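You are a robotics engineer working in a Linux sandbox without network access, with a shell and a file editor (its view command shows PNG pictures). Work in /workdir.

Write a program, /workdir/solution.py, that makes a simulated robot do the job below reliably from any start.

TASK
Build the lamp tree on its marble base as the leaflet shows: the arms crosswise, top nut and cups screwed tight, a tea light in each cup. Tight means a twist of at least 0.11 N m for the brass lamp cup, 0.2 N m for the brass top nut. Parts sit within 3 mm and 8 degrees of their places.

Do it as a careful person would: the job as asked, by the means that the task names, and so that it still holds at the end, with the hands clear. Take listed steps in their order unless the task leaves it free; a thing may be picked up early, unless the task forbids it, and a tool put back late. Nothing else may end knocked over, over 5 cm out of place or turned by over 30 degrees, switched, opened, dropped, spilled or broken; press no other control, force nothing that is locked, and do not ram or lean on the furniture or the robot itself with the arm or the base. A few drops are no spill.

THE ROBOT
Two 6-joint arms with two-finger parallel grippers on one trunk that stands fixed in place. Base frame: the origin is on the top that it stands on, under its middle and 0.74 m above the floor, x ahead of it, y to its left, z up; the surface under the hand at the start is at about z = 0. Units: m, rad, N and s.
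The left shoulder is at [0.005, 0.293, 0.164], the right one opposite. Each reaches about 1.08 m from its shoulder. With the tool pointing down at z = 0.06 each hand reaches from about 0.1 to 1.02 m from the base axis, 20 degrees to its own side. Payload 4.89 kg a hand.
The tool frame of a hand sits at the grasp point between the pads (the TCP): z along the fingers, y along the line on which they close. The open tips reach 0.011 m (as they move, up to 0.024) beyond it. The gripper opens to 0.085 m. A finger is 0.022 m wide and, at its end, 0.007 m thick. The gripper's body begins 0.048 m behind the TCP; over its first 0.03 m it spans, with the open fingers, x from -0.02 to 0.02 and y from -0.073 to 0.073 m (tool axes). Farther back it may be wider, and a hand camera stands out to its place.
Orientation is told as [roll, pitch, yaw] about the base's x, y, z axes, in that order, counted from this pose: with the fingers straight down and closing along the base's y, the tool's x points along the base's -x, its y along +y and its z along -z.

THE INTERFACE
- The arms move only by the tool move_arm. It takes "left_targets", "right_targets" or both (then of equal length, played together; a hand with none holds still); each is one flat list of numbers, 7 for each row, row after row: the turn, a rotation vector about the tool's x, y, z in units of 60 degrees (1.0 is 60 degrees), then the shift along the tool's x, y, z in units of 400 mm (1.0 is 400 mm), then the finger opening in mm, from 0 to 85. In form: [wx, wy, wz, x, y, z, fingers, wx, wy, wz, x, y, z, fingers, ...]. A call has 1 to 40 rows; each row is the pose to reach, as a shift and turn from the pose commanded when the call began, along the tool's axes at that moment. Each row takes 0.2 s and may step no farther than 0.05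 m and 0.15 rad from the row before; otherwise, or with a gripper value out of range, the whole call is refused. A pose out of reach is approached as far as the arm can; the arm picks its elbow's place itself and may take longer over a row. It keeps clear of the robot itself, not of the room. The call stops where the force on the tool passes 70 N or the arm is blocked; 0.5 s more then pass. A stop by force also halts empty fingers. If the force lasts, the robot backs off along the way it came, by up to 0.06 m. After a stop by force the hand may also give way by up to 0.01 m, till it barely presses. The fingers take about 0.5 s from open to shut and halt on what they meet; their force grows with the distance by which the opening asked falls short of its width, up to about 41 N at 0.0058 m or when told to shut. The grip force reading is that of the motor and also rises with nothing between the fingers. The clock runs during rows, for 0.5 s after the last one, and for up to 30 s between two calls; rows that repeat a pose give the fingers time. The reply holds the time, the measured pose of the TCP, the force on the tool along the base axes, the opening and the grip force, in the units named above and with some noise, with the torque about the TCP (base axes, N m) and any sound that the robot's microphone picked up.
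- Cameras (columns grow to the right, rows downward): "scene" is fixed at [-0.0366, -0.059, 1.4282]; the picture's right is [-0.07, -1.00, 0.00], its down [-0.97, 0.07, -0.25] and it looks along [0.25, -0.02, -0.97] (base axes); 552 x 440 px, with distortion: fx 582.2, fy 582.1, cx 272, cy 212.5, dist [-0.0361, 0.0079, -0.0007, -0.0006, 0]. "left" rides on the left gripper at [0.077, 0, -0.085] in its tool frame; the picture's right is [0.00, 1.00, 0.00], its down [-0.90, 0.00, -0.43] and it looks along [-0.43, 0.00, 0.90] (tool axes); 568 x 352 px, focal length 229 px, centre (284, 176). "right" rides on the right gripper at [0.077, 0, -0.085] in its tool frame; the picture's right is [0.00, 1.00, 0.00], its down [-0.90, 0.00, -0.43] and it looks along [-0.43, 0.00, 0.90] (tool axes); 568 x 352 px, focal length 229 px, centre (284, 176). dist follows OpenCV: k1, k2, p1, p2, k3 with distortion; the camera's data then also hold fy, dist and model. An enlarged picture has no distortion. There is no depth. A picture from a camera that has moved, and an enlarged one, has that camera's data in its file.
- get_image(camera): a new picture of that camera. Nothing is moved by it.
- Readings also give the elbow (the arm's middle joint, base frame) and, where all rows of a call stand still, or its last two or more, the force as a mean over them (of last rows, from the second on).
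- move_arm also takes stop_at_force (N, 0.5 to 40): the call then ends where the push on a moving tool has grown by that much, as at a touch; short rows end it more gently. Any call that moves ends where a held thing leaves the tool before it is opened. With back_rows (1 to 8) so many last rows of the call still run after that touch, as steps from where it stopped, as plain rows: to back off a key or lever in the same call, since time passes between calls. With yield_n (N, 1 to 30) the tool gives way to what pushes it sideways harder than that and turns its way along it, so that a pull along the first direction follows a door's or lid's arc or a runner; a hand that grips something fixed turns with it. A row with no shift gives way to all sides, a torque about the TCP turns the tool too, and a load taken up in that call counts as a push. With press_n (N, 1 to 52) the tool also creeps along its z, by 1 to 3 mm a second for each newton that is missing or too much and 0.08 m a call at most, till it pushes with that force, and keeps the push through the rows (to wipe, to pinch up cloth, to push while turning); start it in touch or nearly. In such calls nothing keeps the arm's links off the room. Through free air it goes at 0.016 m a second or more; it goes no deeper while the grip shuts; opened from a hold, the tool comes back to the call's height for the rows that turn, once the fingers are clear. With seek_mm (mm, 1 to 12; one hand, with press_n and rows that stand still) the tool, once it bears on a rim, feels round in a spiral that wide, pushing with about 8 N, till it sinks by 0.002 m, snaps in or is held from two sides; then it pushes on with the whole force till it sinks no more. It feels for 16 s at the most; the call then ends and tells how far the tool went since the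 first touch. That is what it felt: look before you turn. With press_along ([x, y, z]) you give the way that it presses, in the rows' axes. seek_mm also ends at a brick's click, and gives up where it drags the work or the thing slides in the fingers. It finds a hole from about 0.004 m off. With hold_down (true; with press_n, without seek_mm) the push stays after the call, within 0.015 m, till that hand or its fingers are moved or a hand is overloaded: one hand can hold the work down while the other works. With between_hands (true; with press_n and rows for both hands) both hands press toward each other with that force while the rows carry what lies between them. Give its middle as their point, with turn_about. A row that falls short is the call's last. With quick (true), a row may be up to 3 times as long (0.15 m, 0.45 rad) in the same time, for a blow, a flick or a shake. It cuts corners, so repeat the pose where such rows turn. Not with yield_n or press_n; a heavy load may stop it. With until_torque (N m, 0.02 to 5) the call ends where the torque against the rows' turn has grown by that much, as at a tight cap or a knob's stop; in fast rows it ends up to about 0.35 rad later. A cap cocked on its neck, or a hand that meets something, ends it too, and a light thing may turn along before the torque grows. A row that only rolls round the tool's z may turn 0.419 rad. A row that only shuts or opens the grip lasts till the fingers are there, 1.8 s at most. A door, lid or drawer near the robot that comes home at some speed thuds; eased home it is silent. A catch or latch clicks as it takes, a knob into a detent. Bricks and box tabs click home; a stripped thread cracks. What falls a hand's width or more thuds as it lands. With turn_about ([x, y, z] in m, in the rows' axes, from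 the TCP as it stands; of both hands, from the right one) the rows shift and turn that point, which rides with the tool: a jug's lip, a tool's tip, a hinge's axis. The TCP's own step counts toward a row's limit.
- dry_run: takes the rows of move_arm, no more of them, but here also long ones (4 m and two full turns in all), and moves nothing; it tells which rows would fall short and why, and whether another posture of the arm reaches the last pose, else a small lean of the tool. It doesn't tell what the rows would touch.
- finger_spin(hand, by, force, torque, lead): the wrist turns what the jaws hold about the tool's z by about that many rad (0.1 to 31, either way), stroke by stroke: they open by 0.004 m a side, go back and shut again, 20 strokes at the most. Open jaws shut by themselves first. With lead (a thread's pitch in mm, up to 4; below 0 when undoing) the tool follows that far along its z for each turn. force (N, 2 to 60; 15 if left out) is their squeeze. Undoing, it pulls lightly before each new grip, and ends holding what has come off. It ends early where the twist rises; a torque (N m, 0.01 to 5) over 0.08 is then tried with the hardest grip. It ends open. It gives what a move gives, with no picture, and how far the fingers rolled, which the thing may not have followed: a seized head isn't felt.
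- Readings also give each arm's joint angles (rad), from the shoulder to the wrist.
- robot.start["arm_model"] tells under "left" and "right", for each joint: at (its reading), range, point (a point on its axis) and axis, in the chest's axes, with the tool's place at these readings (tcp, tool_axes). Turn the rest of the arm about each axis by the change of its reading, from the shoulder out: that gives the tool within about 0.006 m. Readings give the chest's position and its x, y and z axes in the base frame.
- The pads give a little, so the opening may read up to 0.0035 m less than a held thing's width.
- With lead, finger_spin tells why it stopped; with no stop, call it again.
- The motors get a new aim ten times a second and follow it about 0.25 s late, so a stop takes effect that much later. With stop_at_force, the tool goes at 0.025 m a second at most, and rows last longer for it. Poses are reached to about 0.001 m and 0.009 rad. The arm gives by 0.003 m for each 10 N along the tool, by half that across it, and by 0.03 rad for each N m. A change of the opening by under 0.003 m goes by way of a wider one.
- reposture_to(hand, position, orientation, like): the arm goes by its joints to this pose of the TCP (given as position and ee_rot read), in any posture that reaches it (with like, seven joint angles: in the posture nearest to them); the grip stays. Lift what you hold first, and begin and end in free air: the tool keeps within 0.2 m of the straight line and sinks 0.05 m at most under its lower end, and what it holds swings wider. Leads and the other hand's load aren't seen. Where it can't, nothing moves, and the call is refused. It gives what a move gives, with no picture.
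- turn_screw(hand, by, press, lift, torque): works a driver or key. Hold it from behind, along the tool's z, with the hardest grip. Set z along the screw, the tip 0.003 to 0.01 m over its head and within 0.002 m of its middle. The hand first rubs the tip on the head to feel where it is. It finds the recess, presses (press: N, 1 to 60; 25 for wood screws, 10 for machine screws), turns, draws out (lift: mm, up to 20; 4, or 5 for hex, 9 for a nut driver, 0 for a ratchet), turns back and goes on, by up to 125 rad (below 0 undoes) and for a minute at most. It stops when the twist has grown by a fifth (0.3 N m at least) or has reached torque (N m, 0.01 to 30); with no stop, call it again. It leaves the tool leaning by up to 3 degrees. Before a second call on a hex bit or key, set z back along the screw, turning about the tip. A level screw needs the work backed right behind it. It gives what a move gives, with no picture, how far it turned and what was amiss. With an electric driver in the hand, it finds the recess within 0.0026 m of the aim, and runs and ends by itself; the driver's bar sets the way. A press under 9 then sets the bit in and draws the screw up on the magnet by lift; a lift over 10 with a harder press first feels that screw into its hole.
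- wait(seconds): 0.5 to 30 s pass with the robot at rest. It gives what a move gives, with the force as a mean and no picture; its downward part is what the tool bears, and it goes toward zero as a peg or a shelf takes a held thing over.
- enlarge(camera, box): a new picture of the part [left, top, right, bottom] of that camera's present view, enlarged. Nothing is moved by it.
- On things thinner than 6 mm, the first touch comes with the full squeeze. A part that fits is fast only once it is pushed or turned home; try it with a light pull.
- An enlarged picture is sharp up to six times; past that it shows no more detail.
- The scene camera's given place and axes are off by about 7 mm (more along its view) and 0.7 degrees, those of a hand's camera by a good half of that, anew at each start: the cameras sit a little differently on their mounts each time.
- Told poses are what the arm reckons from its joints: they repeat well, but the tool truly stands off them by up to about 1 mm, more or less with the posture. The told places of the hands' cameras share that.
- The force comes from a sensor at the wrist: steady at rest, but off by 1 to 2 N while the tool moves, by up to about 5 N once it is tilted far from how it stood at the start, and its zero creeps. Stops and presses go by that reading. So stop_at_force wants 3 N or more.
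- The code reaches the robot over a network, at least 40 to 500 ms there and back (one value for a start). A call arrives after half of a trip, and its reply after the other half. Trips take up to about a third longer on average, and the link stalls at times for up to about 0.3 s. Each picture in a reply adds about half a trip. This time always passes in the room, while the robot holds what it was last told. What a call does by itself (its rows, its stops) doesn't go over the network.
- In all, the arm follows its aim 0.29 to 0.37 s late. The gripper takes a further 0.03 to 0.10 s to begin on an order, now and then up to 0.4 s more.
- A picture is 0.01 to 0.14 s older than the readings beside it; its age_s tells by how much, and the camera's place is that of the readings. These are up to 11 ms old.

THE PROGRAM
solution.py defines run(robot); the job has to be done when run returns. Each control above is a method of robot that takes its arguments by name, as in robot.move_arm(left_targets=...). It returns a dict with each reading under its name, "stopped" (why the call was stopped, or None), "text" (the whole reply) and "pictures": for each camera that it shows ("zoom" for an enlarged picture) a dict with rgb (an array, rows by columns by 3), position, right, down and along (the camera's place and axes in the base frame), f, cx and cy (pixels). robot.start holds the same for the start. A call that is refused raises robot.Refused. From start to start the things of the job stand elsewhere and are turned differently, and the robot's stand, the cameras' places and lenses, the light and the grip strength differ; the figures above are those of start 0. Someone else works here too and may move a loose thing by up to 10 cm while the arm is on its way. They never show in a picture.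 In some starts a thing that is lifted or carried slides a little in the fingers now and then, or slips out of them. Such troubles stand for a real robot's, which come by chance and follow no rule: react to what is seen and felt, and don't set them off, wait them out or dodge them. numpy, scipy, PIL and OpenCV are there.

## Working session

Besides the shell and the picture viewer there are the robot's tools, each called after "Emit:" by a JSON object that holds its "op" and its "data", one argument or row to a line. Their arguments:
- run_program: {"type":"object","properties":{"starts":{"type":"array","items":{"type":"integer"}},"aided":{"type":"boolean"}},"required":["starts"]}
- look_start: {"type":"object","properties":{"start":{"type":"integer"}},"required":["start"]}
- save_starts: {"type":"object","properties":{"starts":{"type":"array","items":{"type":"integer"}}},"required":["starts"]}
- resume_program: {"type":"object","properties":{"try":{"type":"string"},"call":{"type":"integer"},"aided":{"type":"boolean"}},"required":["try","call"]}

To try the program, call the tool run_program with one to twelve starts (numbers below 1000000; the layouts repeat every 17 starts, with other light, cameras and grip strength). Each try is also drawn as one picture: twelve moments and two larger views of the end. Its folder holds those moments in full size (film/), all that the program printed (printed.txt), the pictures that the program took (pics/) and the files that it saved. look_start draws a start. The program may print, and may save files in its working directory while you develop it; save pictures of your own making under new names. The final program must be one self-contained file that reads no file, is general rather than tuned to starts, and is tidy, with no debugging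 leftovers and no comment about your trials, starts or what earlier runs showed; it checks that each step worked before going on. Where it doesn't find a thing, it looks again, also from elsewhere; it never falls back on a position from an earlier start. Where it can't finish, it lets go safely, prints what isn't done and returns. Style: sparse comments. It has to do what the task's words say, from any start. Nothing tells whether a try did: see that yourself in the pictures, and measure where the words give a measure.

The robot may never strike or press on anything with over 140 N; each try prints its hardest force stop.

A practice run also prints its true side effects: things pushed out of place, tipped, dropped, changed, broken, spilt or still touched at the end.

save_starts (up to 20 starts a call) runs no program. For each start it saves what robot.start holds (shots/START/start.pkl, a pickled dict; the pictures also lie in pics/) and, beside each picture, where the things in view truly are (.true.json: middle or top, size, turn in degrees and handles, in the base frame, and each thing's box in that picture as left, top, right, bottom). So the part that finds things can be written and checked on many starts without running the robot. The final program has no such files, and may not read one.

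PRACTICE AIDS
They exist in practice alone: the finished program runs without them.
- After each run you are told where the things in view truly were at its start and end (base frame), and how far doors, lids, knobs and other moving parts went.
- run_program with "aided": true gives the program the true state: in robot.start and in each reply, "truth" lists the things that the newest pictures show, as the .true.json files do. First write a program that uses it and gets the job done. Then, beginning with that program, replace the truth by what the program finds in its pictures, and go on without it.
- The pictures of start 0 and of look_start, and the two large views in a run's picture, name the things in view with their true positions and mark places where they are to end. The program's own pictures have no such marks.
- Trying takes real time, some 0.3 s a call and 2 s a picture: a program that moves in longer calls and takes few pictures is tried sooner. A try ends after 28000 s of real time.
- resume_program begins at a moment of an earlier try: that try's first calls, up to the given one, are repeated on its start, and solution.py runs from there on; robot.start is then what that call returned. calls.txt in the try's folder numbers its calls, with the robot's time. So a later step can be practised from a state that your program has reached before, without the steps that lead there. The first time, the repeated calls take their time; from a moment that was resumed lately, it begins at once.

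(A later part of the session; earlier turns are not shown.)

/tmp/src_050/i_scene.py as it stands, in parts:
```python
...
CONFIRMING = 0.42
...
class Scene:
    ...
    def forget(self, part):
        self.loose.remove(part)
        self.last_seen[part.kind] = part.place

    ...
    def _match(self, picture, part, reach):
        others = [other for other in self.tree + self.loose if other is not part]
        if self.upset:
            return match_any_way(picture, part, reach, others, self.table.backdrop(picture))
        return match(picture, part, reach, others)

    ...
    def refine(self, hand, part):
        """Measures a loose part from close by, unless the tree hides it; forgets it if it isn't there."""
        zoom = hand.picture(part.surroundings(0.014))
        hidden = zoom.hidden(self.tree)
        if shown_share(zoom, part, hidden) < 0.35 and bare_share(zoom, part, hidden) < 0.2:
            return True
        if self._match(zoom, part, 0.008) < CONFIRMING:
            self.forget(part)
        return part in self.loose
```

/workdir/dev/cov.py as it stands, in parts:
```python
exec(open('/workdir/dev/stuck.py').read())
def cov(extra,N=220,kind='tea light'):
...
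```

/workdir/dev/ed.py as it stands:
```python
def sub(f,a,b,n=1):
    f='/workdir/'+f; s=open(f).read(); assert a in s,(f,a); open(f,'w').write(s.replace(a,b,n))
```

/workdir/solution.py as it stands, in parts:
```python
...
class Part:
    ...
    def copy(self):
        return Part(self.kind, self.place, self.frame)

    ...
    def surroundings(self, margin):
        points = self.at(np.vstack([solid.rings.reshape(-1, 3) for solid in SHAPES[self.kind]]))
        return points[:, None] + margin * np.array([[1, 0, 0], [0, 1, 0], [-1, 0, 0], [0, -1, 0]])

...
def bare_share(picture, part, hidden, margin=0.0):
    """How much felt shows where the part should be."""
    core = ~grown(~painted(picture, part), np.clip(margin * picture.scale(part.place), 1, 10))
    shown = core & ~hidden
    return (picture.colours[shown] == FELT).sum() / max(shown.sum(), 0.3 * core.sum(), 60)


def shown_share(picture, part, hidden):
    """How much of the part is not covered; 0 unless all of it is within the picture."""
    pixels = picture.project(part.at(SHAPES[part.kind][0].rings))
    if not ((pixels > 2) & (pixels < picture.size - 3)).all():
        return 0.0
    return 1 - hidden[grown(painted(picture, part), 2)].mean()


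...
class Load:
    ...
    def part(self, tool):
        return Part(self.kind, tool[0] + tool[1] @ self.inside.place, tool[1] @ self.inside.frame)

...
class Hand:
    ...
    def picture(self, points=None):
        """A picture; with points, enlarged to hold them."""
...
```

View /tmp/sheet.png

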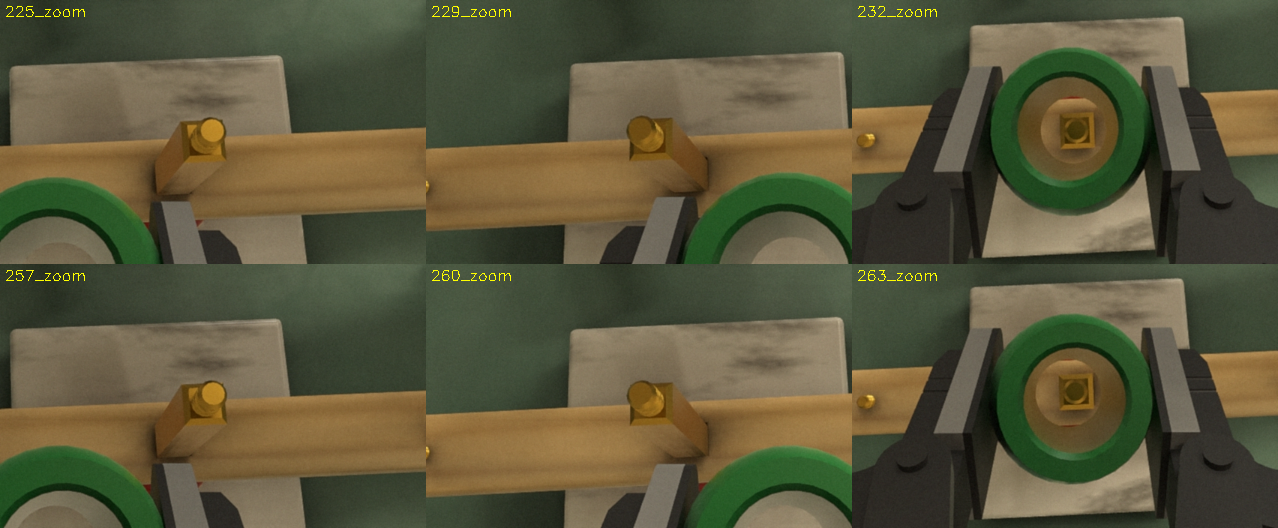

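```bash
cd /workdir && python3 - <<'E'
import sys; sys.path.insert(0,'/workdir/dev')
from ed import sub
sub('src/i_scene.py','''        """Measures a loose part from close by, unless the tree hides it; forgets it if it isn't there."""
        zoom = hand.picture(part.surroundings(0.014))
        hidden = zoom.hidden(self.tree)
        if shown_share(zoom, part, hidden) < 0.35 and bare_share(zoom, part, hidden) < 0.2:
            return True
        if self._match(zoom, part, 0.008) < CONFIRMING:
            self.forget(part)
        return part in self.loose
''','''        """Measures a loose part from close by, unless the tree hides too much of it; forgets it if it isn't there."""
        zoom, before = hand.picture(part.surroundings(0.014)), part.copy()
        hidden = zoom.hidden(self.tree)
        shown = shown_share(zoom, part, hidden) if bare_share(zoom, part, hidden) < 0.2 else 1.0
        if shown < 0.35 or self._match(zoom, part, 0.008) >= CONFIRMING:
            return True
        if shown < 0.7:
            part.place, part.frame = before.place, before.frame
        else:
            self.forget(part)
        return part in self.loose
''')
E
dev/mk.sh && python3 -c "import solution" && awk 'length>125' solution.py | wc -l; cat dev/mockall.sh
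```

```text
0
#!/bin/bash
# usage: mockall.sh [seed]
s=${1:+:$1}; cd /workdir; export OMP_NUM_THREADS=1 OPENBLAS_NUM_THREADS=1 MALLOC_TRIM_THRESHOLD_=2000000000 MALLOC_MMAP_THRESHOLD_=2000000000
(python dev/mock.py 0$s 1$s 2$s 3$s 4$s 5$s 6$s 7$s 8$s > /tmp/m1.txt 2>&1 &  python dev/mock.py 9$s 10$s 11$s 12$s 13$s 14$s 15$s 16$s > /tmp/m2.txt 2>&1; wait); cat /tmp/m1.txt /tmp/m2.txt
```

Emit:
{"op": "run_program", "data": {
  "starts": [122,139,156,128,129,130,132,133,134,135,136,137]
}}

```text
start 122: the program ran to its end; ended at 1709 s after 1167 calls; force stops 0; side effects: none; picture: runs/053_start122/film.png
truly, at the start (base frame, m): marble lamp base middle [0.37, -0.012, 0.084], turned -85.0 degrees; red bead middle [0.244, 0.389, 0.02], turned 87.0 degrees; long lamp arm middle [0.449, 0.276, 0.012], turned -83.0 degrees; tea light middle [0.21, -0.029, 0.009], turned -54.0 degrees; tea light middle [0.449, -0.219, 0.009], turned -62.0 degrees; green bead middle [0.139, 0.147, 0.028], turned 142.0 degrees; short lamp arm middle [0.323, 0.312, 0.012], turned -109.0 degrees; tea light middle [0.434, -0.128, 0.009], turned -2.0 degrees; tea light middle [0.087, -0.266, 0.009], turned -129.0 degrees; brass lamp cup middle [0.241, -0.169, 0.012], turned -104.0 degrees; brass lamp cup middle [0.337, -0.14, 0.012], turned 40.0 degrees; brass lamp cup middle [0.302, -0.337, 0.012], turned 154.0 degrees; brass lamp cup middle [0.487, 0.004, 0.012], turned 17.0 degrees; brass top nut middle [0.312, 0.107, 0.023], turned 44.0 degrees; lamp tree leaflet middle [0.635, 0.0, 0.133], turned -90.0 degrees; painted pine box middle [0.423, 0.5, 0.013], turned -88.0 degrees
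truly, at the end (base frame, m): marble lamp base middle [0.37, -0.012, 0.084], turned -85.0 degrees; red bead middle [0.37, -0.012, 0.052], turned 85.0 degrees; long lamp arm middle [0.37, -0.012, 0.083], turned 2.0 degrees; tea light middle [0.369, 0.057, 0.178], turned -39.0 degrees; tea light middle [0.269, -0.014, 0.109], turned -62.0 degrees; green bead middle [0.37, -0.012, 0.114], turned 138.0 degrees; short lamp arm middle [0.37, -0.012, 0.153], turned -89.0 degrees; tea light middle [0.371, -0.08, 0.178], turned -2.0 degrees; tea light middle [0.47, -0.009, 0.109], turned -158.0 degrees; brass lamp cup middle [0.47, -0.009, 0.099], turned 150.0 degrees; brass lamp cup middle [0.371, -0.08, 0.168], turned 24.0 degrees; brass lamp cup middle [0.27, -0.015, 0.099], turned 168.0 degrees; brass lamp cup middle [0.368, 0.056, 0.168], turned -72.0 degrees; brass top nut middle [0.37, -0.012, 0.18], turned -74.0 degrees
truly, parts that move: painted swivel lid turns from 0 (shut) to 135 (open) degrees: 130 at the start, 130 to 130 on the way, 130 at the end
The lamp tree is finished.

start 139: the program ran to its end; ended at 1643 s after 1092 calls; force stops 0; side effects: none; picture: runs/053_start139/film.png
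truly, at the start (base frame, m): marble lamp base middle [0.37, -0.012, 0.084], turned -85.0 degrees; red bead middle [0.244, 0.389, 0.02], turned 87.0 degrees; long lamp arm middle [0.449, 0.276, 0.012], turned -83.0 degrees; tea light middle [0.21, -0.029, 0.009], turned -54.0 degrees; tea light middle [0.449, -0.219, 0.009], turned -62.0 degrees; green bead middle [0.139, 0.147, 0.028], turned 142.0 degrees; short lamp arm middle [0.323, 0.312, 0.012], turned -109.0 degrees; tea light middle [0.434, -0.128, 0.009], turned -2.0 degrees; tea light middle [0.087, -0.266, 0.009], turned -129.0 degrees; brass lamp cup middle [0.241, -0.169, 0.012], turned -104.0 degrees; brass lamp cup middle [0.337, -0.14, 0.012], turned 40.0 degrees; brass lamp cup middle [0.302, -0.337, 0.012], turned 154.0 degrees; brass lamp cup middle [0.487, 0.004, 0.012], turned 17.0 degrees; brass top nut middle [0.312, 0.107, 0.023], turned 44.0 degrees; lamp tree leaflet middle [0.635, 0.0, 0.133], turned -90.0 degrees; painted pine box middle [0.423, 0.5, 0.013], turned -88.0 degrees
truly, at the end (base frame, m): marble lamp base middle [0.37, -0.012, 0.084], turned -84.0 degrees; red bead middle [0.371, -0.012, 0.052], turned 86.0 degrees; long lamp arm middle [0.37, -0.012, 0.083], turned 2.0 degrees; tea light middle [0.368, 0.056, 0.178], turned -53.0 degrees; tea light middle [0.269, -0.015, 0.109], turned -62.0 degrees; green bead middle [0.37, -0.012, 0.114], turned 139.0 degrees; short lamp arm middle [0.37, -0.012, 0.153], turned -89.0 degrees; tea light middle [0.372, -0.08, 0.178], turned -2.0 degrees; tea light middle [0.47, -0.009, 0.109], turned -158.0 degrees; brass lamp cup middle [0.47, -0.009, 0.099], turned 151.0 degrees; brass lamp cup middle [0.371, -0.08, 0.168],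 turned -58.0 degrees; brass lamp cup middle [0.27, -0.015, 0.099], turned 168.0 degrees; brass lamp cup middle [0.368, 0.056, 0.168], turned 54.0 degrees; brass top nut middle [0.37, -0.012, 0.18], turned -71.0 degrees
truly, parts that move: painted swivel lid turns from 0 (shut) to 135 (open) degrees: 130 at the start, 130 to 130 on the way, 130 at the end
the fingers missed the cup; trying again
The lamp tree is finished.

start 156: the program ran to its end; ended at 1700 s after 1124 calls; force stops 0; side effects: none; picture: runs/053_start156/film.png
truly, at the start (base frame, m): marble lamp base middle [0.37, -0.012, 0.084], turned -85.0 degrees; red bead middle [0.244, 0.389, 0.02], turned 87.0 degrees; long lamp arm middle [0.449, 0.276, 0.012], turned -83.0 degrees; tea light middle [0.21, -0.029, 0.009], turned -54.0 degrees; tea light middle [0.449, -0.219, 0.009], turned -62.0 degrees; green bead middle [0.139, 0.147, 0.028], turned 142.0 degrees; short lamp arm middle [0.323, 0.312, 0.012], turned -109.0 degrees; tea light middle [0.434, -0.128, 0.009], turned -2.0 degrees; tea light middle [0.087, -0.266, 0.009], turned -129.0 degrees; brass lamp cup middle [0.241, -0.169, 0.012], turned -104.0 degrees; brass lamp cup middle [0.337, -0.14, 0.012], turned 40.0 degrees; brass lamp cup middle [0.302, -0.337, 0.012], turned 154.0 degrees; brass lamp cup middle [0.487, 0.004, 0.012], turned 17.0 degrees; brass top nut middle [0.312, 0.107, 0.023], turned 44.0 degrees; lamp tree leaflet middle [0.635, 0.0, 0.133], turned -90.0 degrees; painted pine box middle [0.423, 0.5, 0.013], turned -88.0 degrees
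truly, at the end (base frame, m): marble lamp base middle [0.369, -0.011, 0.084], turned -87.0 degrees; red bead middle [0.369, -0.012, 0.052], turned 84.0 degrees; long lamp arm middle [0.369, -0.011, 0.083], turned 0.0 degrees; tea light middle [0.371, 0.056, 0.178], turned -53.0 degrees; tea light middle [0.269, -0.011, 0.109], turned -62.0 degrees; green bead middle [0.37, -0.011, 0.114], turned 136.0 degrees; short lamp arm middle [0.369, -0.011, 0.153], turned -91.0 degrees; tea light middle [0.369, -0.079, 0.178], turned -2.0 degrees; tea light middle [0.47, -0.012, 0.109], turned -99.0 degrees; brass lamp cup middle [0.469, -0.012, 0.099], turned 150.0 degrees; brass lamp cup middle [0.368, -0.079, 0.168], turned 24.0 degrees; brass lamp cup middle [0.269, -0.011, 0.099], turned 168.0 degrees; brass lamp cup middle [0.371, 0.057, 0.168], turned -142.0 degrees; brass top nut middle [0.369, -0.011, 0.18], turned -74.0 degrees
truly, parts that move: painted swivel lid turns from 0 (shut) to 135 (open) degrees: 130 at the start, 130 to 130 on the way, 130 at the end
The lamp tree is finished.

start 128: the program ran to its end; ended at 1899 s after 1126 calls; force stops 0; side effects: none; picture: runs/053_start128/film.png
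truly, at the start (base frame, m): marble lamp base middle [0.22, -0.019, 0.084], turned 172.0 degrees; red bead middle [0.205, 0.16, 0.02], turned -179.0 degrees; long lamp arm middle [0.476, 0.251, 0.012], turned -94.0 degrees; tea light middle [0.377, -0.307, 0.009], turned 173.0 degrees; tea light middle [0.483, -0.195, 0.009], turned -167.0 degrees; green bead middle [0.184, 0.373, 0.028], turned -123.0 degrees; short lamp arm middle [0.353, 0.15, 0.012], turned 179.0 degrees; tea light middle [0.161, -0.242, 0.009], turned 8.0 degrees; tea light middle [0.27, -0.139, 0.009], turned 65.0 degrees; brass lamp cup middle [0.343, -0.07, 0.012], turned -67.0 degrees; brass lamp cup middle [0.431, -0.103, 0.012], turned 85.0 degrees; brass lamp cup middle [0.471, -0.001, 0.012], turned 91.0 degrees; brass lamp cup middle [0.357, -0.214, 0.012], turned 106.0 degrees; brass top nut middle [0.119, 0.09, 0.023], turned -156.0 degrees; lamp tree leaflet middle [0.635, 0.0, 0.133], turned -90.0 degrees
truly, at the end (base frame, m): marble lamp base middle [0.22, -0.019, 0.084], turned 172.0 degrees; red bead middle [0.22, -0.019, 0.052], turned 179.0 degrees; long lamp arm middle [0.22, -0.019, 0.083], turned -11.0 degrees; tea light middle [0.122, 0.001, 0.109], turned 173.0 degrees; tea light middle [0.319, -0.039, 0.109], turned -166.0 degrees; green bead middle [0.22, -0.019, 0.114], turned -127.0 degrees; short lamp arm middle [0.22, -0.019, 0.153], turned -102.0 degrees; tea light middle [0.206, -0.086, 0.178], turned 8.0 degrees; tea light middle [0.234, 0.048, 0.178], turned 65.0 degrees; brass lamp cup middle [0.206, -0.086, 0.168], turned -82.0 degrees; brass lamp cup middle [0.318, -0.038, 0.099], turned 76.0 degrees; brass lamp cup middle [0.234, 0.047, 0.168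], turned 54.0 degrees; brass lamp cup middle [0.122, 0.0, 0.099], turned 113.0 degrees; brass top nut middle [0.22, -0.019, 0.18], turned 58.0 degrees
truly, parts that move: painted swivel lid turns from 0 (shut) to 135 (open) degrees: 130 at the start, 130 to 130 on the way, 130 at the end
The lamp tree is finished.

start 129: the program ran to its end; ended at 2144 s after 1292 calls; force stops 0; side effects: none; picture: runs/053_start129/film.png
truly, at the start (base frame, m): marble lamp base middle [0.239, 0.007, 0.084], turned -112.0 degrees; red bead middle [0.418, -0.027, 0.02], turned 12.0 degrees; long lamp arm middle [0.46, 0.226, 0.012], turned -83.0 degrees; tea light middle [0.179, -0.316, 0.009], turned -105.0 degrees; tea light middle [0.493, -0.33, 0.009], turned 153.0 degrees; green bead middle [0.281, 0.393, 0.028], turned 65.0 degrees; short lamp arm middle [0.356, 0.274, 0.012], turned -87.0 degrees; tea light middle [0.348, -0.401, 0.009], turned -25.0 degrees; tea light middle [0.327, -0.181, 0.009], turned 109.0 degrees; brass lamp cup middle [0.253, -0.192, 0.012], turned 12.0 degrees; brass lamp cup middle [0.473, -0.197, 0.012], turned -91.0 degrees; brass lamp cup middle [0.098, -0.173, 0.012], turned -95.0 degrees; brass lamp cup middle [0.403, 0.065, 0.012], turned 170.0 degrees; brass top nut middle [0.298, 0.257, 0.023], turned -170.0 degrees; lamp tree leaflet middle [0.615, -0.018, 0.133], turned -88.0 degrees
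truly, at the end (base frame, m): marble lamp base middle [0.238, 0.008, 0.084], turned -112.0 degrees; red bead middle [0.239, 0.007, 0.052], turned 10.0 degrees; long lamp arm middle [0.238, 0.008, 0.083], turned -25.0 degrees; tea light middle [0.208, -0.053, 0.178], turned -152.0 degrees; tea light middle [0.147, 0.051, 0.109], turned 154.0 degrees; green bead middle [0.239, 0.008, 0.114], turned 57.0 degrees; short lamp arm middle [0.238, 0.008, 0.153], turned -116.0 degrees; tea light middle [0.268, 0.069, 0.178], turned -26.0 degrees; tea light middle [0.329, -0.035, 0.109], turned 116.0 degrees; brass lamp cup middle [0.148, 0.05, 0.099], turned 41.0 degrees; brass lamp cup middle [0.268, 0.069, 0.168], turned -46.0 degrees; brass lamp cup middle [0.208, -0.053, 0.168], turned 69.0 degrees; brass lamp cup middle [0.329, -0.035, 0.099], turned -101.0 degrees; brass top nut middle [0.238, 0.008, 0.18], turned -156.0 degrees
the short arm slipped out of the fingers; trying again
the fingers missed the cup; trying again
The lamp tree is finished.

start 130: the program ran to its end; ended at 1967 s after 1233 calls; force stops 0; side effects: none; picture: runs/053_start130/film.png
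truly, at the start (base frame, m): marble lamp base middle [0.249, 0.012, 0.084], turned -93.0 degrees; red bead middle [0.337, 0.182, 0.02], turned -78.0 degrees; long lamp arm middle [0.091, 0.157, 0.012], turned -72.0 degrees; tea light middle [0.312, -0.343, 0.009], turned 11.0 degrees; tea light middle [0.153, -0.099, 0.009], turned -87.0 degrees; green bead middle [0.101, -0.042, 0.028], turned -83.0 degrees; short lamp arm middle [0.433, 0.338, 0.012], turned -108.0 degrees; tea light middle [0.444, -0.253, 0.009], turned 145.0 degrees; brass lamp cup middle [0.276, -0.249, 0.012], turned -53.0 degrees; brass lamp cup middle [0.192, -0.277, 0.012], turned 1.0 degrees; brass lamp cup middle [0.364, 0.049, 0.012], turned -69.0 degrees; brass lamp cup middle [0.28, -0.159, 0.012], turned 144.0 degrees; brass top nut middle [0.177, 0.265, 0.023], turned 99.0 degrees; lamp tree leaflet middle [0.519, 0.019, 0.133], turned -88.0 degrees
truly, at the end (base frame, m): marble lamp base middle [0.249, 0.013, 0.084], turned -96.0 degrees; red bead middle [0.25, 0.013, 0.052], turned -83.0 degrees; long lamp arm middle [0.249, 0.013, 0.083], turned -10.0 degrees; tea light middle [0.262, 0.08, 0.178], turned 11.0 degrees; tea light middle [0.348, -0.005, 0.109], turned -109.0 degrees; green bead middle [0.249, 0.013, 0.114], turned -91.0 degrees; short lamp arm middle [0.249, 0.013, 0.153], turned -100.0 degrees; tea light middle [0.15, 0.031, 0.109], turned 115.0 degrees; tea light middle [0.236, -0.054, 0.178], turned 10.0 degrees; brass lamp cup middle [0.15, 0.03, 0.099], turned -46.0 degrees; brass lamp cup middle [0.261, 0.08, 0.168], turned -116.0 degrees; brass lamp cup middle [0.236, -0.054, 0.168], turned 180.0 degrees; brass lamp cup middle [0.347, -0.004, 0.099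], turned -120.0 degrees; brass top nut middle [0.249, 0.013, 0.18], turned 87.0 degrees
truly, parts that move: painted swivel lid turns from 0 (shut) to 135 (open) degrees: 130 at the start, 130 to 130 on the way, 130 at the end
The lamp tree is finished.

start 132: the program ran to its end; ended at 1938 s after 1199 calls; force stops 0; side effects: none; picture: runs/053_start132/film.png
truly, at the start (base frame, m): marble lamp base middle [0.269, 0.032, 0.084], turned -116.0 degrees; red bead middle [0.316, 0.165, 0.02], turned 3.0 degrees; long lamp arm middle [0.472, 0.158, 0.012], turned -100.0 degrees; tea light middle [0.422, -0.122, 0.009], turned 45.0 degrees; tea light middle [0.282, -0.363, 0.009], turned 129.0 degrees; green bead middle [0.318, 0.242, 0.028], turned -18.0 degrees; short lamp arm middle [0.391, 0.329, 0.012], turned 166.0 degrees; tea light middle [0.143, -0.302, 0.009], turned -127.0 degrees; tea light middle [0.495, -0.113, 0.009], turned -175.0 degrees; brass lamp cup middle [0.192, -0.155, 0.012], turned -129.0 degrees; brass lamp cup middle [0.467, -0.008, 0.012], turned -176.0 degrees; brass lamp cup middle [0.446, -0.199, 0.012], turned -3.0 degrees; brass lamp cup middle [0.573, -0.296, 0.012], turned -127.0 degrees; brass top nut middle [0.554, 0.248, 0.023], turned 91.0 degrees; lamp tree leaflet middle [0.635, 0.0, 0.133], turned -90.0 degrees
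truly, at the end (base frame, m): marble lamp base middle [0.269, 0.032, 0.084], turned -117.0 degrees; red bead middle [0.269, 0.031, 0.052], turned 0.0 degrees; long lamp arm middle [0.269, 0.032, 0.083], turned -121.0 degrees; tea light middle [0.217, -0.054, 0.109], turned 45.0 degrees; tea light middle [0.326, -0.004, 0.178], turned 107.0 degrees; green bead middle [0.269, 0.033, 0.114], turned -23.0 degrees; short lamp arm middle [0.269, 0.032, 0.153], turned 148.0 degrees; tea light middle [0.211, 0.068, 0.178], turned -151.0 degrees; tea light middle [0.32, 0.117, 0.109], turned -174.0 degrees; brass lamp cup middle [0.217, -0.054, 0.099], turned 64.0 degrees; brass lamp cup middle [0.32, 0.118, 0.099], turned 25.0 degrees; brass lamp cup middle [0.327, -0.004, 0.168], turned -48.0 degrees; brass lamp cup middle [0.211, 0.068, 0.168], turned 165.0 degrees; brass top nut middle [0.269, 0.032, 0.18], turned 73.0 degrees
truly, parts that move: painted swivel lid turns from 0 (shut) to 135 (open) degrees: 130 at the start, 130 to 130 on the way, 130 at the end
the long arm jammed on its way down; trying again
The lamp tree is finished.

start 133: the program ran to its end; ended at 2058 s after 1149 calls; force stops 0; side effects: none; picture: runs/053_start133/film.png
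truly, at the start (base frame, m): marble lamp base middle [0.322, -0.063, 0.084], turned 30.0 degrees; red bead middle [0.166, 0.022, 0.02], turned 10.0 degrees; long lamp arm middle [0.454, 0.208, 0.012], turned -88.0 degrees; tea light middle [0.393, -0.266, 0.009], turned -167.0 degrees; tea light middle [0.469, -0.365, 0.009], turned 174.0 degrees; green bead middle [0.176, 0.324, 0.028], turned -59.0 degrees; short lamp arm middle [0.36, 0.174, 0.012], turned -97.0 degrees; tea light middle [0.156, -0.19, 0.009], turned -61.0 degrees; tea light middle [0.471, -0.034, 0.009], turned -2.0 degrees; brass lamp cup middle [0.267, 0.069, 0.012], turned -83.0 degrees; brass lamp cup middle [0.19, -0.118, 0.012], turned 11.0 degrees; brass lamp cup middle [0.463, -0.21, 0.012], turned 30.0 degrees; brass lamp cup middle [0.242, -0.424, 0.012], turned -55.0 degrees; brass top nut middle [0.181, 0.193, 0.023], turned -3.0 degrees; lamp tree leaflet middle [0.63, -0.043, 0.133], turned -90.0 degrees
truly, at the end (base frame, m): marble lamp base middle [0.321, -0.062, 0.084], turned 29.0 degrees; red bead middle [0.322, -0.063, 0.052], turned 8.0 degrees; long lamp arm middle [0.321, -0.062, 0.083], turned -154.0 degrees; tea light middle [0.231, -0.106, 0.109], turned -167.0 degrees; tea light middle [0.411, -0.019, 0.109], turned 166.0 degrees; green bead middle [0.321, -0.063, 0.114], turned -63.0 degrees; short lamp arm middle [0.321, -0.062, 0.153], turned -65.0 degrees; tea light middle [0.292, -0.001, 0.178], turned -61.0 degrees; tea light middle [0.35, -0.124, 0.178], turned -2.0 degrees; brass lamp cup middle [0.231, -0.106, 0.099], turned 21.0 degrees; brass lamp cup middle [0.292, -0.001, 0.168], turned 131.0 degrees; brass lamp cup middle [0.411, -0.018, 0.099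], turned 179.0 degrees; brass lamp cup middle [0.35, -0.124, 0.168], turned -139.0 degrees; brass top nut middle [0.321, -0.062, 0.18], turned -26.0 degrees
truly, parts that move: painted swivel lid turns from 0 (shut) to 135 (open) degrees: 130 at the start, 130 to 130 on the way, 130 at the end
The lamp tree is finished.

start 134: the program ran to its end; ended at 1778 s after 1095 calls; force stops 0; side effects: none; picture: runs/053_start134/film.png
truly, at the start (base frame, m): marble lamp base middle [0.264, 0.091, 0.084], turned -70.0 degrees; red bead middle [0.117, 0.196, 0.02], turned -72.0 degrees; long lamp arm middle [0.442, 0.318, 0.012], turned 92.0 degrees; tea light middle [0.563, -0.347, 0.009], turned 78.0 degrees; tea light middle [0.487, -0.187, 0.009], turned 75.0 degrees; green bead middle [0.322, 0.381, 0.028], turned 106.0 degrees; short lamp arm middle [0.322, 0.305, 0.012], turned 167.0 degrees; tea light middle [0.26, -0.1, 0.009], turned 156.0 degrees; tea light middle [0.354, -0.147, 0.009], turned 155.0 degrees; brass lamp cup middle [0.327, -0.295, 0.012], turned 50.0 degrees; brass lamp cup middle [0.2, -0.321, 0.012], turned 129.0 degrees; brass lamp cup middle [0.348, -0.042, 0.012], turned -71.0 degrees; brass lamp cup middle [0.377, -0.218, 0.012], turned -107.0 degrees; brass top nut middle [0.387, 0.218, 0.023], turned 178.0 degrees; lamp tree leaflet middle [0.635, 0.0, 0.133], turned -90.0 degrees; painted pine box middle [0.423, 0.5, 0.013], turned -88.0 degrees
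truly, at the end (base frame, m): marble lamp base middle [0.264, 0.091, 0.084], turned -71.0 degrees; red bead middle [0.264, 0.091, 0.052], turned -74.0 degrees; long lamp arm middle [0.263, 0.091, 0.083], turned 107.0 degrees; tea light middle [0.198, 0.073, 0.178], turned 78.0 degrees; tea light middle [0.235, 0.187, 0.109], turned 165.0 degrees; green bead middle [0.264, 0.091, 0.114], turned 101.0 degrees; short lamp arm middle [0.264, 0.091, 0.153], turned -165.0 degrees; tea light middle [0.329, 0.108, 0.178], turned 155.0 degrees; tea light middle [0.292, -0.005, 0.109], turned 155.0 degrees; brass lamp cup middle [0.292, -0.005, 0.099], turned 124.0 degrees; brass lamp cup middle [0.198, 0.073, 0.168], turned 92.0 degrees; brass lamp cup middle [0.235, 0.187, 0.099], turned -131.0 degrees; brass lamp cup middle [0.329, 0.109, 0.168], turned -62.0 degrees; brass top nut middle [0.264, 0.091, 0.18], turned 126.0 degrees
The lamp tree is finished.

start 135: the program ran to its end; ended at 2132 s after 1152 calls; force stops 0; side effects: none; picture: runs/053_start135/film.png
truly, at the start (base frame, m): marble lamp base middle [0.408, -0.034, 0.084], turned 38.0 degrees; red bead middle [0.334, 0.314, 0.02], turned -119.0 degrees; long lamp arm middle [0.472, 0.314, 0.012], turned 53.0 degrees; tea light middle [0.326, -0.304, 0.009], turned -48.0 degrees; tea light middle [0.448, -0.375, 0.009], turned 32.0 degrees; green bead middle [0.213, 0.303, 0.028], turned 26.0 degrees; short lamp arm middle [0.192, 0.029, 0.012], turned -169.0 degrees; tea light middle [0.123, -0.248, 0.009], turned -91.0 degrees; tea light middle [0.276, -0.066, 0.009], turned -29.0 degrees; brass lamp cup middle [0.537, -0.268, 0.012], turned 80.0 degrees; brass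 lamp cup middle [0.287, -0.225, 0.012], turned -15.0 degrees; brass lamp cup middle [0.409, -0.255, 0.012], turned 28.0 degrees; brass lamp cup middle [0.257, -0.366, 0.012], turned 0.0 degrees; brass top nut middle [0.5, 0.12, 0.023], turned -39.0 degrees; lamp tree leaflet middle [0.633, -0.014, 0.133], turned -90.0 degrees
truly, at the end (base frame, m): marble lamp base middle [0.408, -0.033, 0.084], turned 38.0 degrees; red bead middle [0.409, -0.033, 0.052], turned -122.0 degrees; long lamp arm middle [0.408, -0.034, 0.083], turned 35.0 degrees; tea light middle [0.326, -0.091, 0.109], turned -48.0 degrees; tea light middle [0.49, 0.023, 0.109], turned 33.0 degrees; green bead middle [0.408, -0.034, 0.114], turned 21.0 degrees; short lamp arm middle [0.408, -0.033, 0.153], turned 123.0 degrees; tea light middle [0.371, 0.024, 0.178], turned -122.0 degrees; tea light middle [0.446, -0.09, 0.178], turned -21.0 degrees; brass lamp cup middle [0.445, -0.09, 0.168], turned 140.0 degrees; brass lamp cup middle [0.491, 0.023, 0.099], turned -16.0 degrees; brass lamp cup middle [0.326, -0.09, 0.099], turned 50.0 degrees; brass lamp cup middle [0.371, 0.023, 0.168], turned 83.0 degrees; brass top nut middle [0.408, -0.033, 0.18], turned 24.0 degrees
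truly, parts that move: painted swivel lid turns from 0 (shut) to 135 (open) degrees: 130 at the start, 130 to 130 on the way, 130 at the end
The lamp tree is finished.

start 136: the program ran to its end; ended at 1964 s after 1218 calls; force stops 0; side effects: none; picture: runs/053_start136/film.png
truly, at the start (base frame, m): marble lamp base middle [0.24, 0.041, 0.084], turned 9.0 degrees; red bead middle [0.454, -0.113, 0.02], turned -78.0 degrees; long lamp arm middle [0.466, 0.266, 0.012], turned -96.0 degrees; tea light middle [0.325, -0.443, 0.009], turned -79.0 degrees; tea light middle [0.291, -0.11, 0.009], turned -174.0 degrees; green bead middle [0.407, 0.076, 0.028], turned 136.0 degrees; short lamp arm middle [0.33, 0.223, 0.012], turned 8.0 degrees; tea light middle [0.531, -0.338, 0.009], turned 42.0 degrees; tea light middle [0.413, -0.194, 0.009], turned 24.0 degrees; brass lamp cup middle [0.408, -0.399, 0.012], turned 79.0 degrees; brass lamp cup middle [0.273, -0.201, 0.012], turned 55.0 degrees; brass lamp cup middle [0.297, -0.286, 0.012], turned 93.0 degrees; brass lamp cup middle [0.404, -0.026, 0.012], turned 145.0 degrees; brass top nut middle [0.493, 0.067, 0.023], turned -28.0 degrees; lamp tree leaflet middle [0.635, 0.0, 0.133], turned -90.0 degrees
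truly, at the end (base frame, m): marble lamp base middle [0.239, 0.04, 0.084], turned 8.0 degrees; red bead middle [0.24, 0.041, 0.052], turned -103.0 degrees; long lamp arm middle [0.239, 0.04, 0.083], turned -85.0 degrees; tea light middle [0.172, 0.036, 0.178], turned -87.0 degrees; tea light middle [0.231, 0.14, 0.109], turned 171.0 degrees; green bead middle [0.239, 0.041, 0.114], turned 124.0 degrees; short lamp arm middle [0.239, 0.04, 0.153], turned 4.0 degrees; tea light middle [0.307, 0.045, 0.178], turned 41.0 degrees; tea light middle [0.247, -0.059, 0.109], turned 24.0 degrees; brass lamp cup middle [0.171, 0.036, 0.168], turned 5.0 degrees; brass lamp cup middle [0.307, 0.045, 0.168], turned 62.0 degrees; brass lamp cup middle [0.231, 0.14, 0.099], turned 77.0 degrees; brass lamp cup middle [0.247, -0.059, 0.099], turned -157.0 degrees; brass top nut middle [0.239, 0.04, 0.18], turned -172.0 degrees
The lamp tree is finished.

start 137: the program ran to its end; ended at 2126 s after 1237 calls; force stops 0; side effects: none; picture: runs/053_start137/film.png
truly, at the start (base frame, m): marble lamp base middle [0.301, -0.02, 0.084], turned -96.0 degrees; red bead middle [0.139, 0.029, 0.02], turned -112.0 degrees; long lamp arm middle [0.453, 0.25, 0.012], turned -76.0 degrees; tea light middle [0.232, -0.402, 0.009], turned 67.0 degrees; tea light middle [0.445, -0.087, 0.009], turned -162.0 degrees; green bead middle [0.351, 0.141, 0.028], turned -21.0 degrees; short lamp arm middle [0.266, 0.233, 0.012], turned -110.0 degrees; tea light middle [0.457, -0.187, 0.009], turned 4.0 degrees; tea light middle [0.255, -0.308, 0.009], turned 85.0 degrees; brass lamp cup middle [0.337, -0.152, 0.012], turned -27.0 degrees; brass lamp cup middle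 [0.35, -0.228, 0.012], turned 75.0 degrees; brass lamp cup middle [0.18, -0.188, 0.012], turned -25.0 degrees; brass top nut middle [0.228, 0.092, 0.023], turned 157.0 degrees; lamp tree leaflet middle [0.626, -0.002, 0.133], turned -89.0 degrees
truly, at the end (base frame, m): marble lamp base middle [0.3, -0.021, 0.084], turned -96.0 degrees; red bead middle [0.299, -0.021, 0.052], turned -115.0 degrees; long lamp arm middle [0.3, -0.021, 0.083], turned -99.0 degrees; tea light middle [0.232, -0.009, 0.178], turned 67.0 degrees; tea light middle [0.283, -0.119, 0.109], turned -155.0 degrees; green bead middle [0.299, -0.021, 0.114], turned -25.0 degrees; short lamp arm middle [0.3, -0.021, 0.153], turned 170.0 degrees; tea light middle [0.316, 0.079, 0.109], turned 11.0 degrees; tea light middle [0.368, -0.032, 0.178], turned 82.0 degrees; brass lamp cup middle [0.316, 0.078, 0.099], turned -54.0 degrees; brass lamp cup middle [0.283, -0.119, 0.099], turned 169.0 degrees; brass lamp cup middle [0.233, -0.009, 0.168], turned 167.0 degrees; brass lamp cup middle [0.367, -0.032, 0.168], turned -32.0 degrees; brass top nut middle [0.3, -0.021, 0.18], turned 135.0 degrees
the fingers missed the cup; trying again
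The lamp tree is finished.
```

```bash
cd /workdir && ls -l solution.py && wc -l solution.py && python3 -m py_compile solution.py && echo compiled && grep -nE "truth|open\(|pickle|imwrite|imread|np\.load|np\.save|start [0-9]+|TODO|DEBUG" solution.py | head -20; ls -dt */ | head -10; find . -maxdepth 3 -name 'solution.py' -not -path './solution.py' | sort | tail -3
```

```text
-rw-r--r-- 1 agent agent 108407 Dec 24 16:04 solution.py
2163 solution.py
compiled
__pycache__/
runs/
dev/
shots/
src/
pics/
start0/
./runs/053_start137/solution.py
./runs/053_start139/solution.py
./runs/053_start156/solution.py
```

```bash
cd /workdir && for d in runs/053_*; do cmp -s solution.py $d/solution.py && echo "$d same" || echo "$d DIFFERENT"; tail -4 $d/printed.txt | cut -c1-160; done
```

```text
runs/053_start122 same
The lamp tree is finished.
runs/053_start128 same
The lamp tree is finished.
runs/053_start129 same
the short arm slipped out of the fingers; trying again
the fingers missed the cup; trying again
The lamp tree is finished.
runs/053_start130 same
The lamp tree is finished.
runs/053_start132 same
the long arm jammed on its way down; trying again
The lamp tree is finished.
runs/053_start133 same
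The lamp tree is finished.
runs/053_start134 same
The lamp tree is finished.
runs/053_start135 same
The lamp tree is finished.
runs/053_start136 same
The lamp tree is finished.
runs/053_start137 same
the fingers missed the cup; trying again
The lamp tree is finished.
runs/053_start139 same
the fingers missed the cup; trying again
The lamp tree is finished.
runs/053_start156 same
The lamp tree is finished.
```

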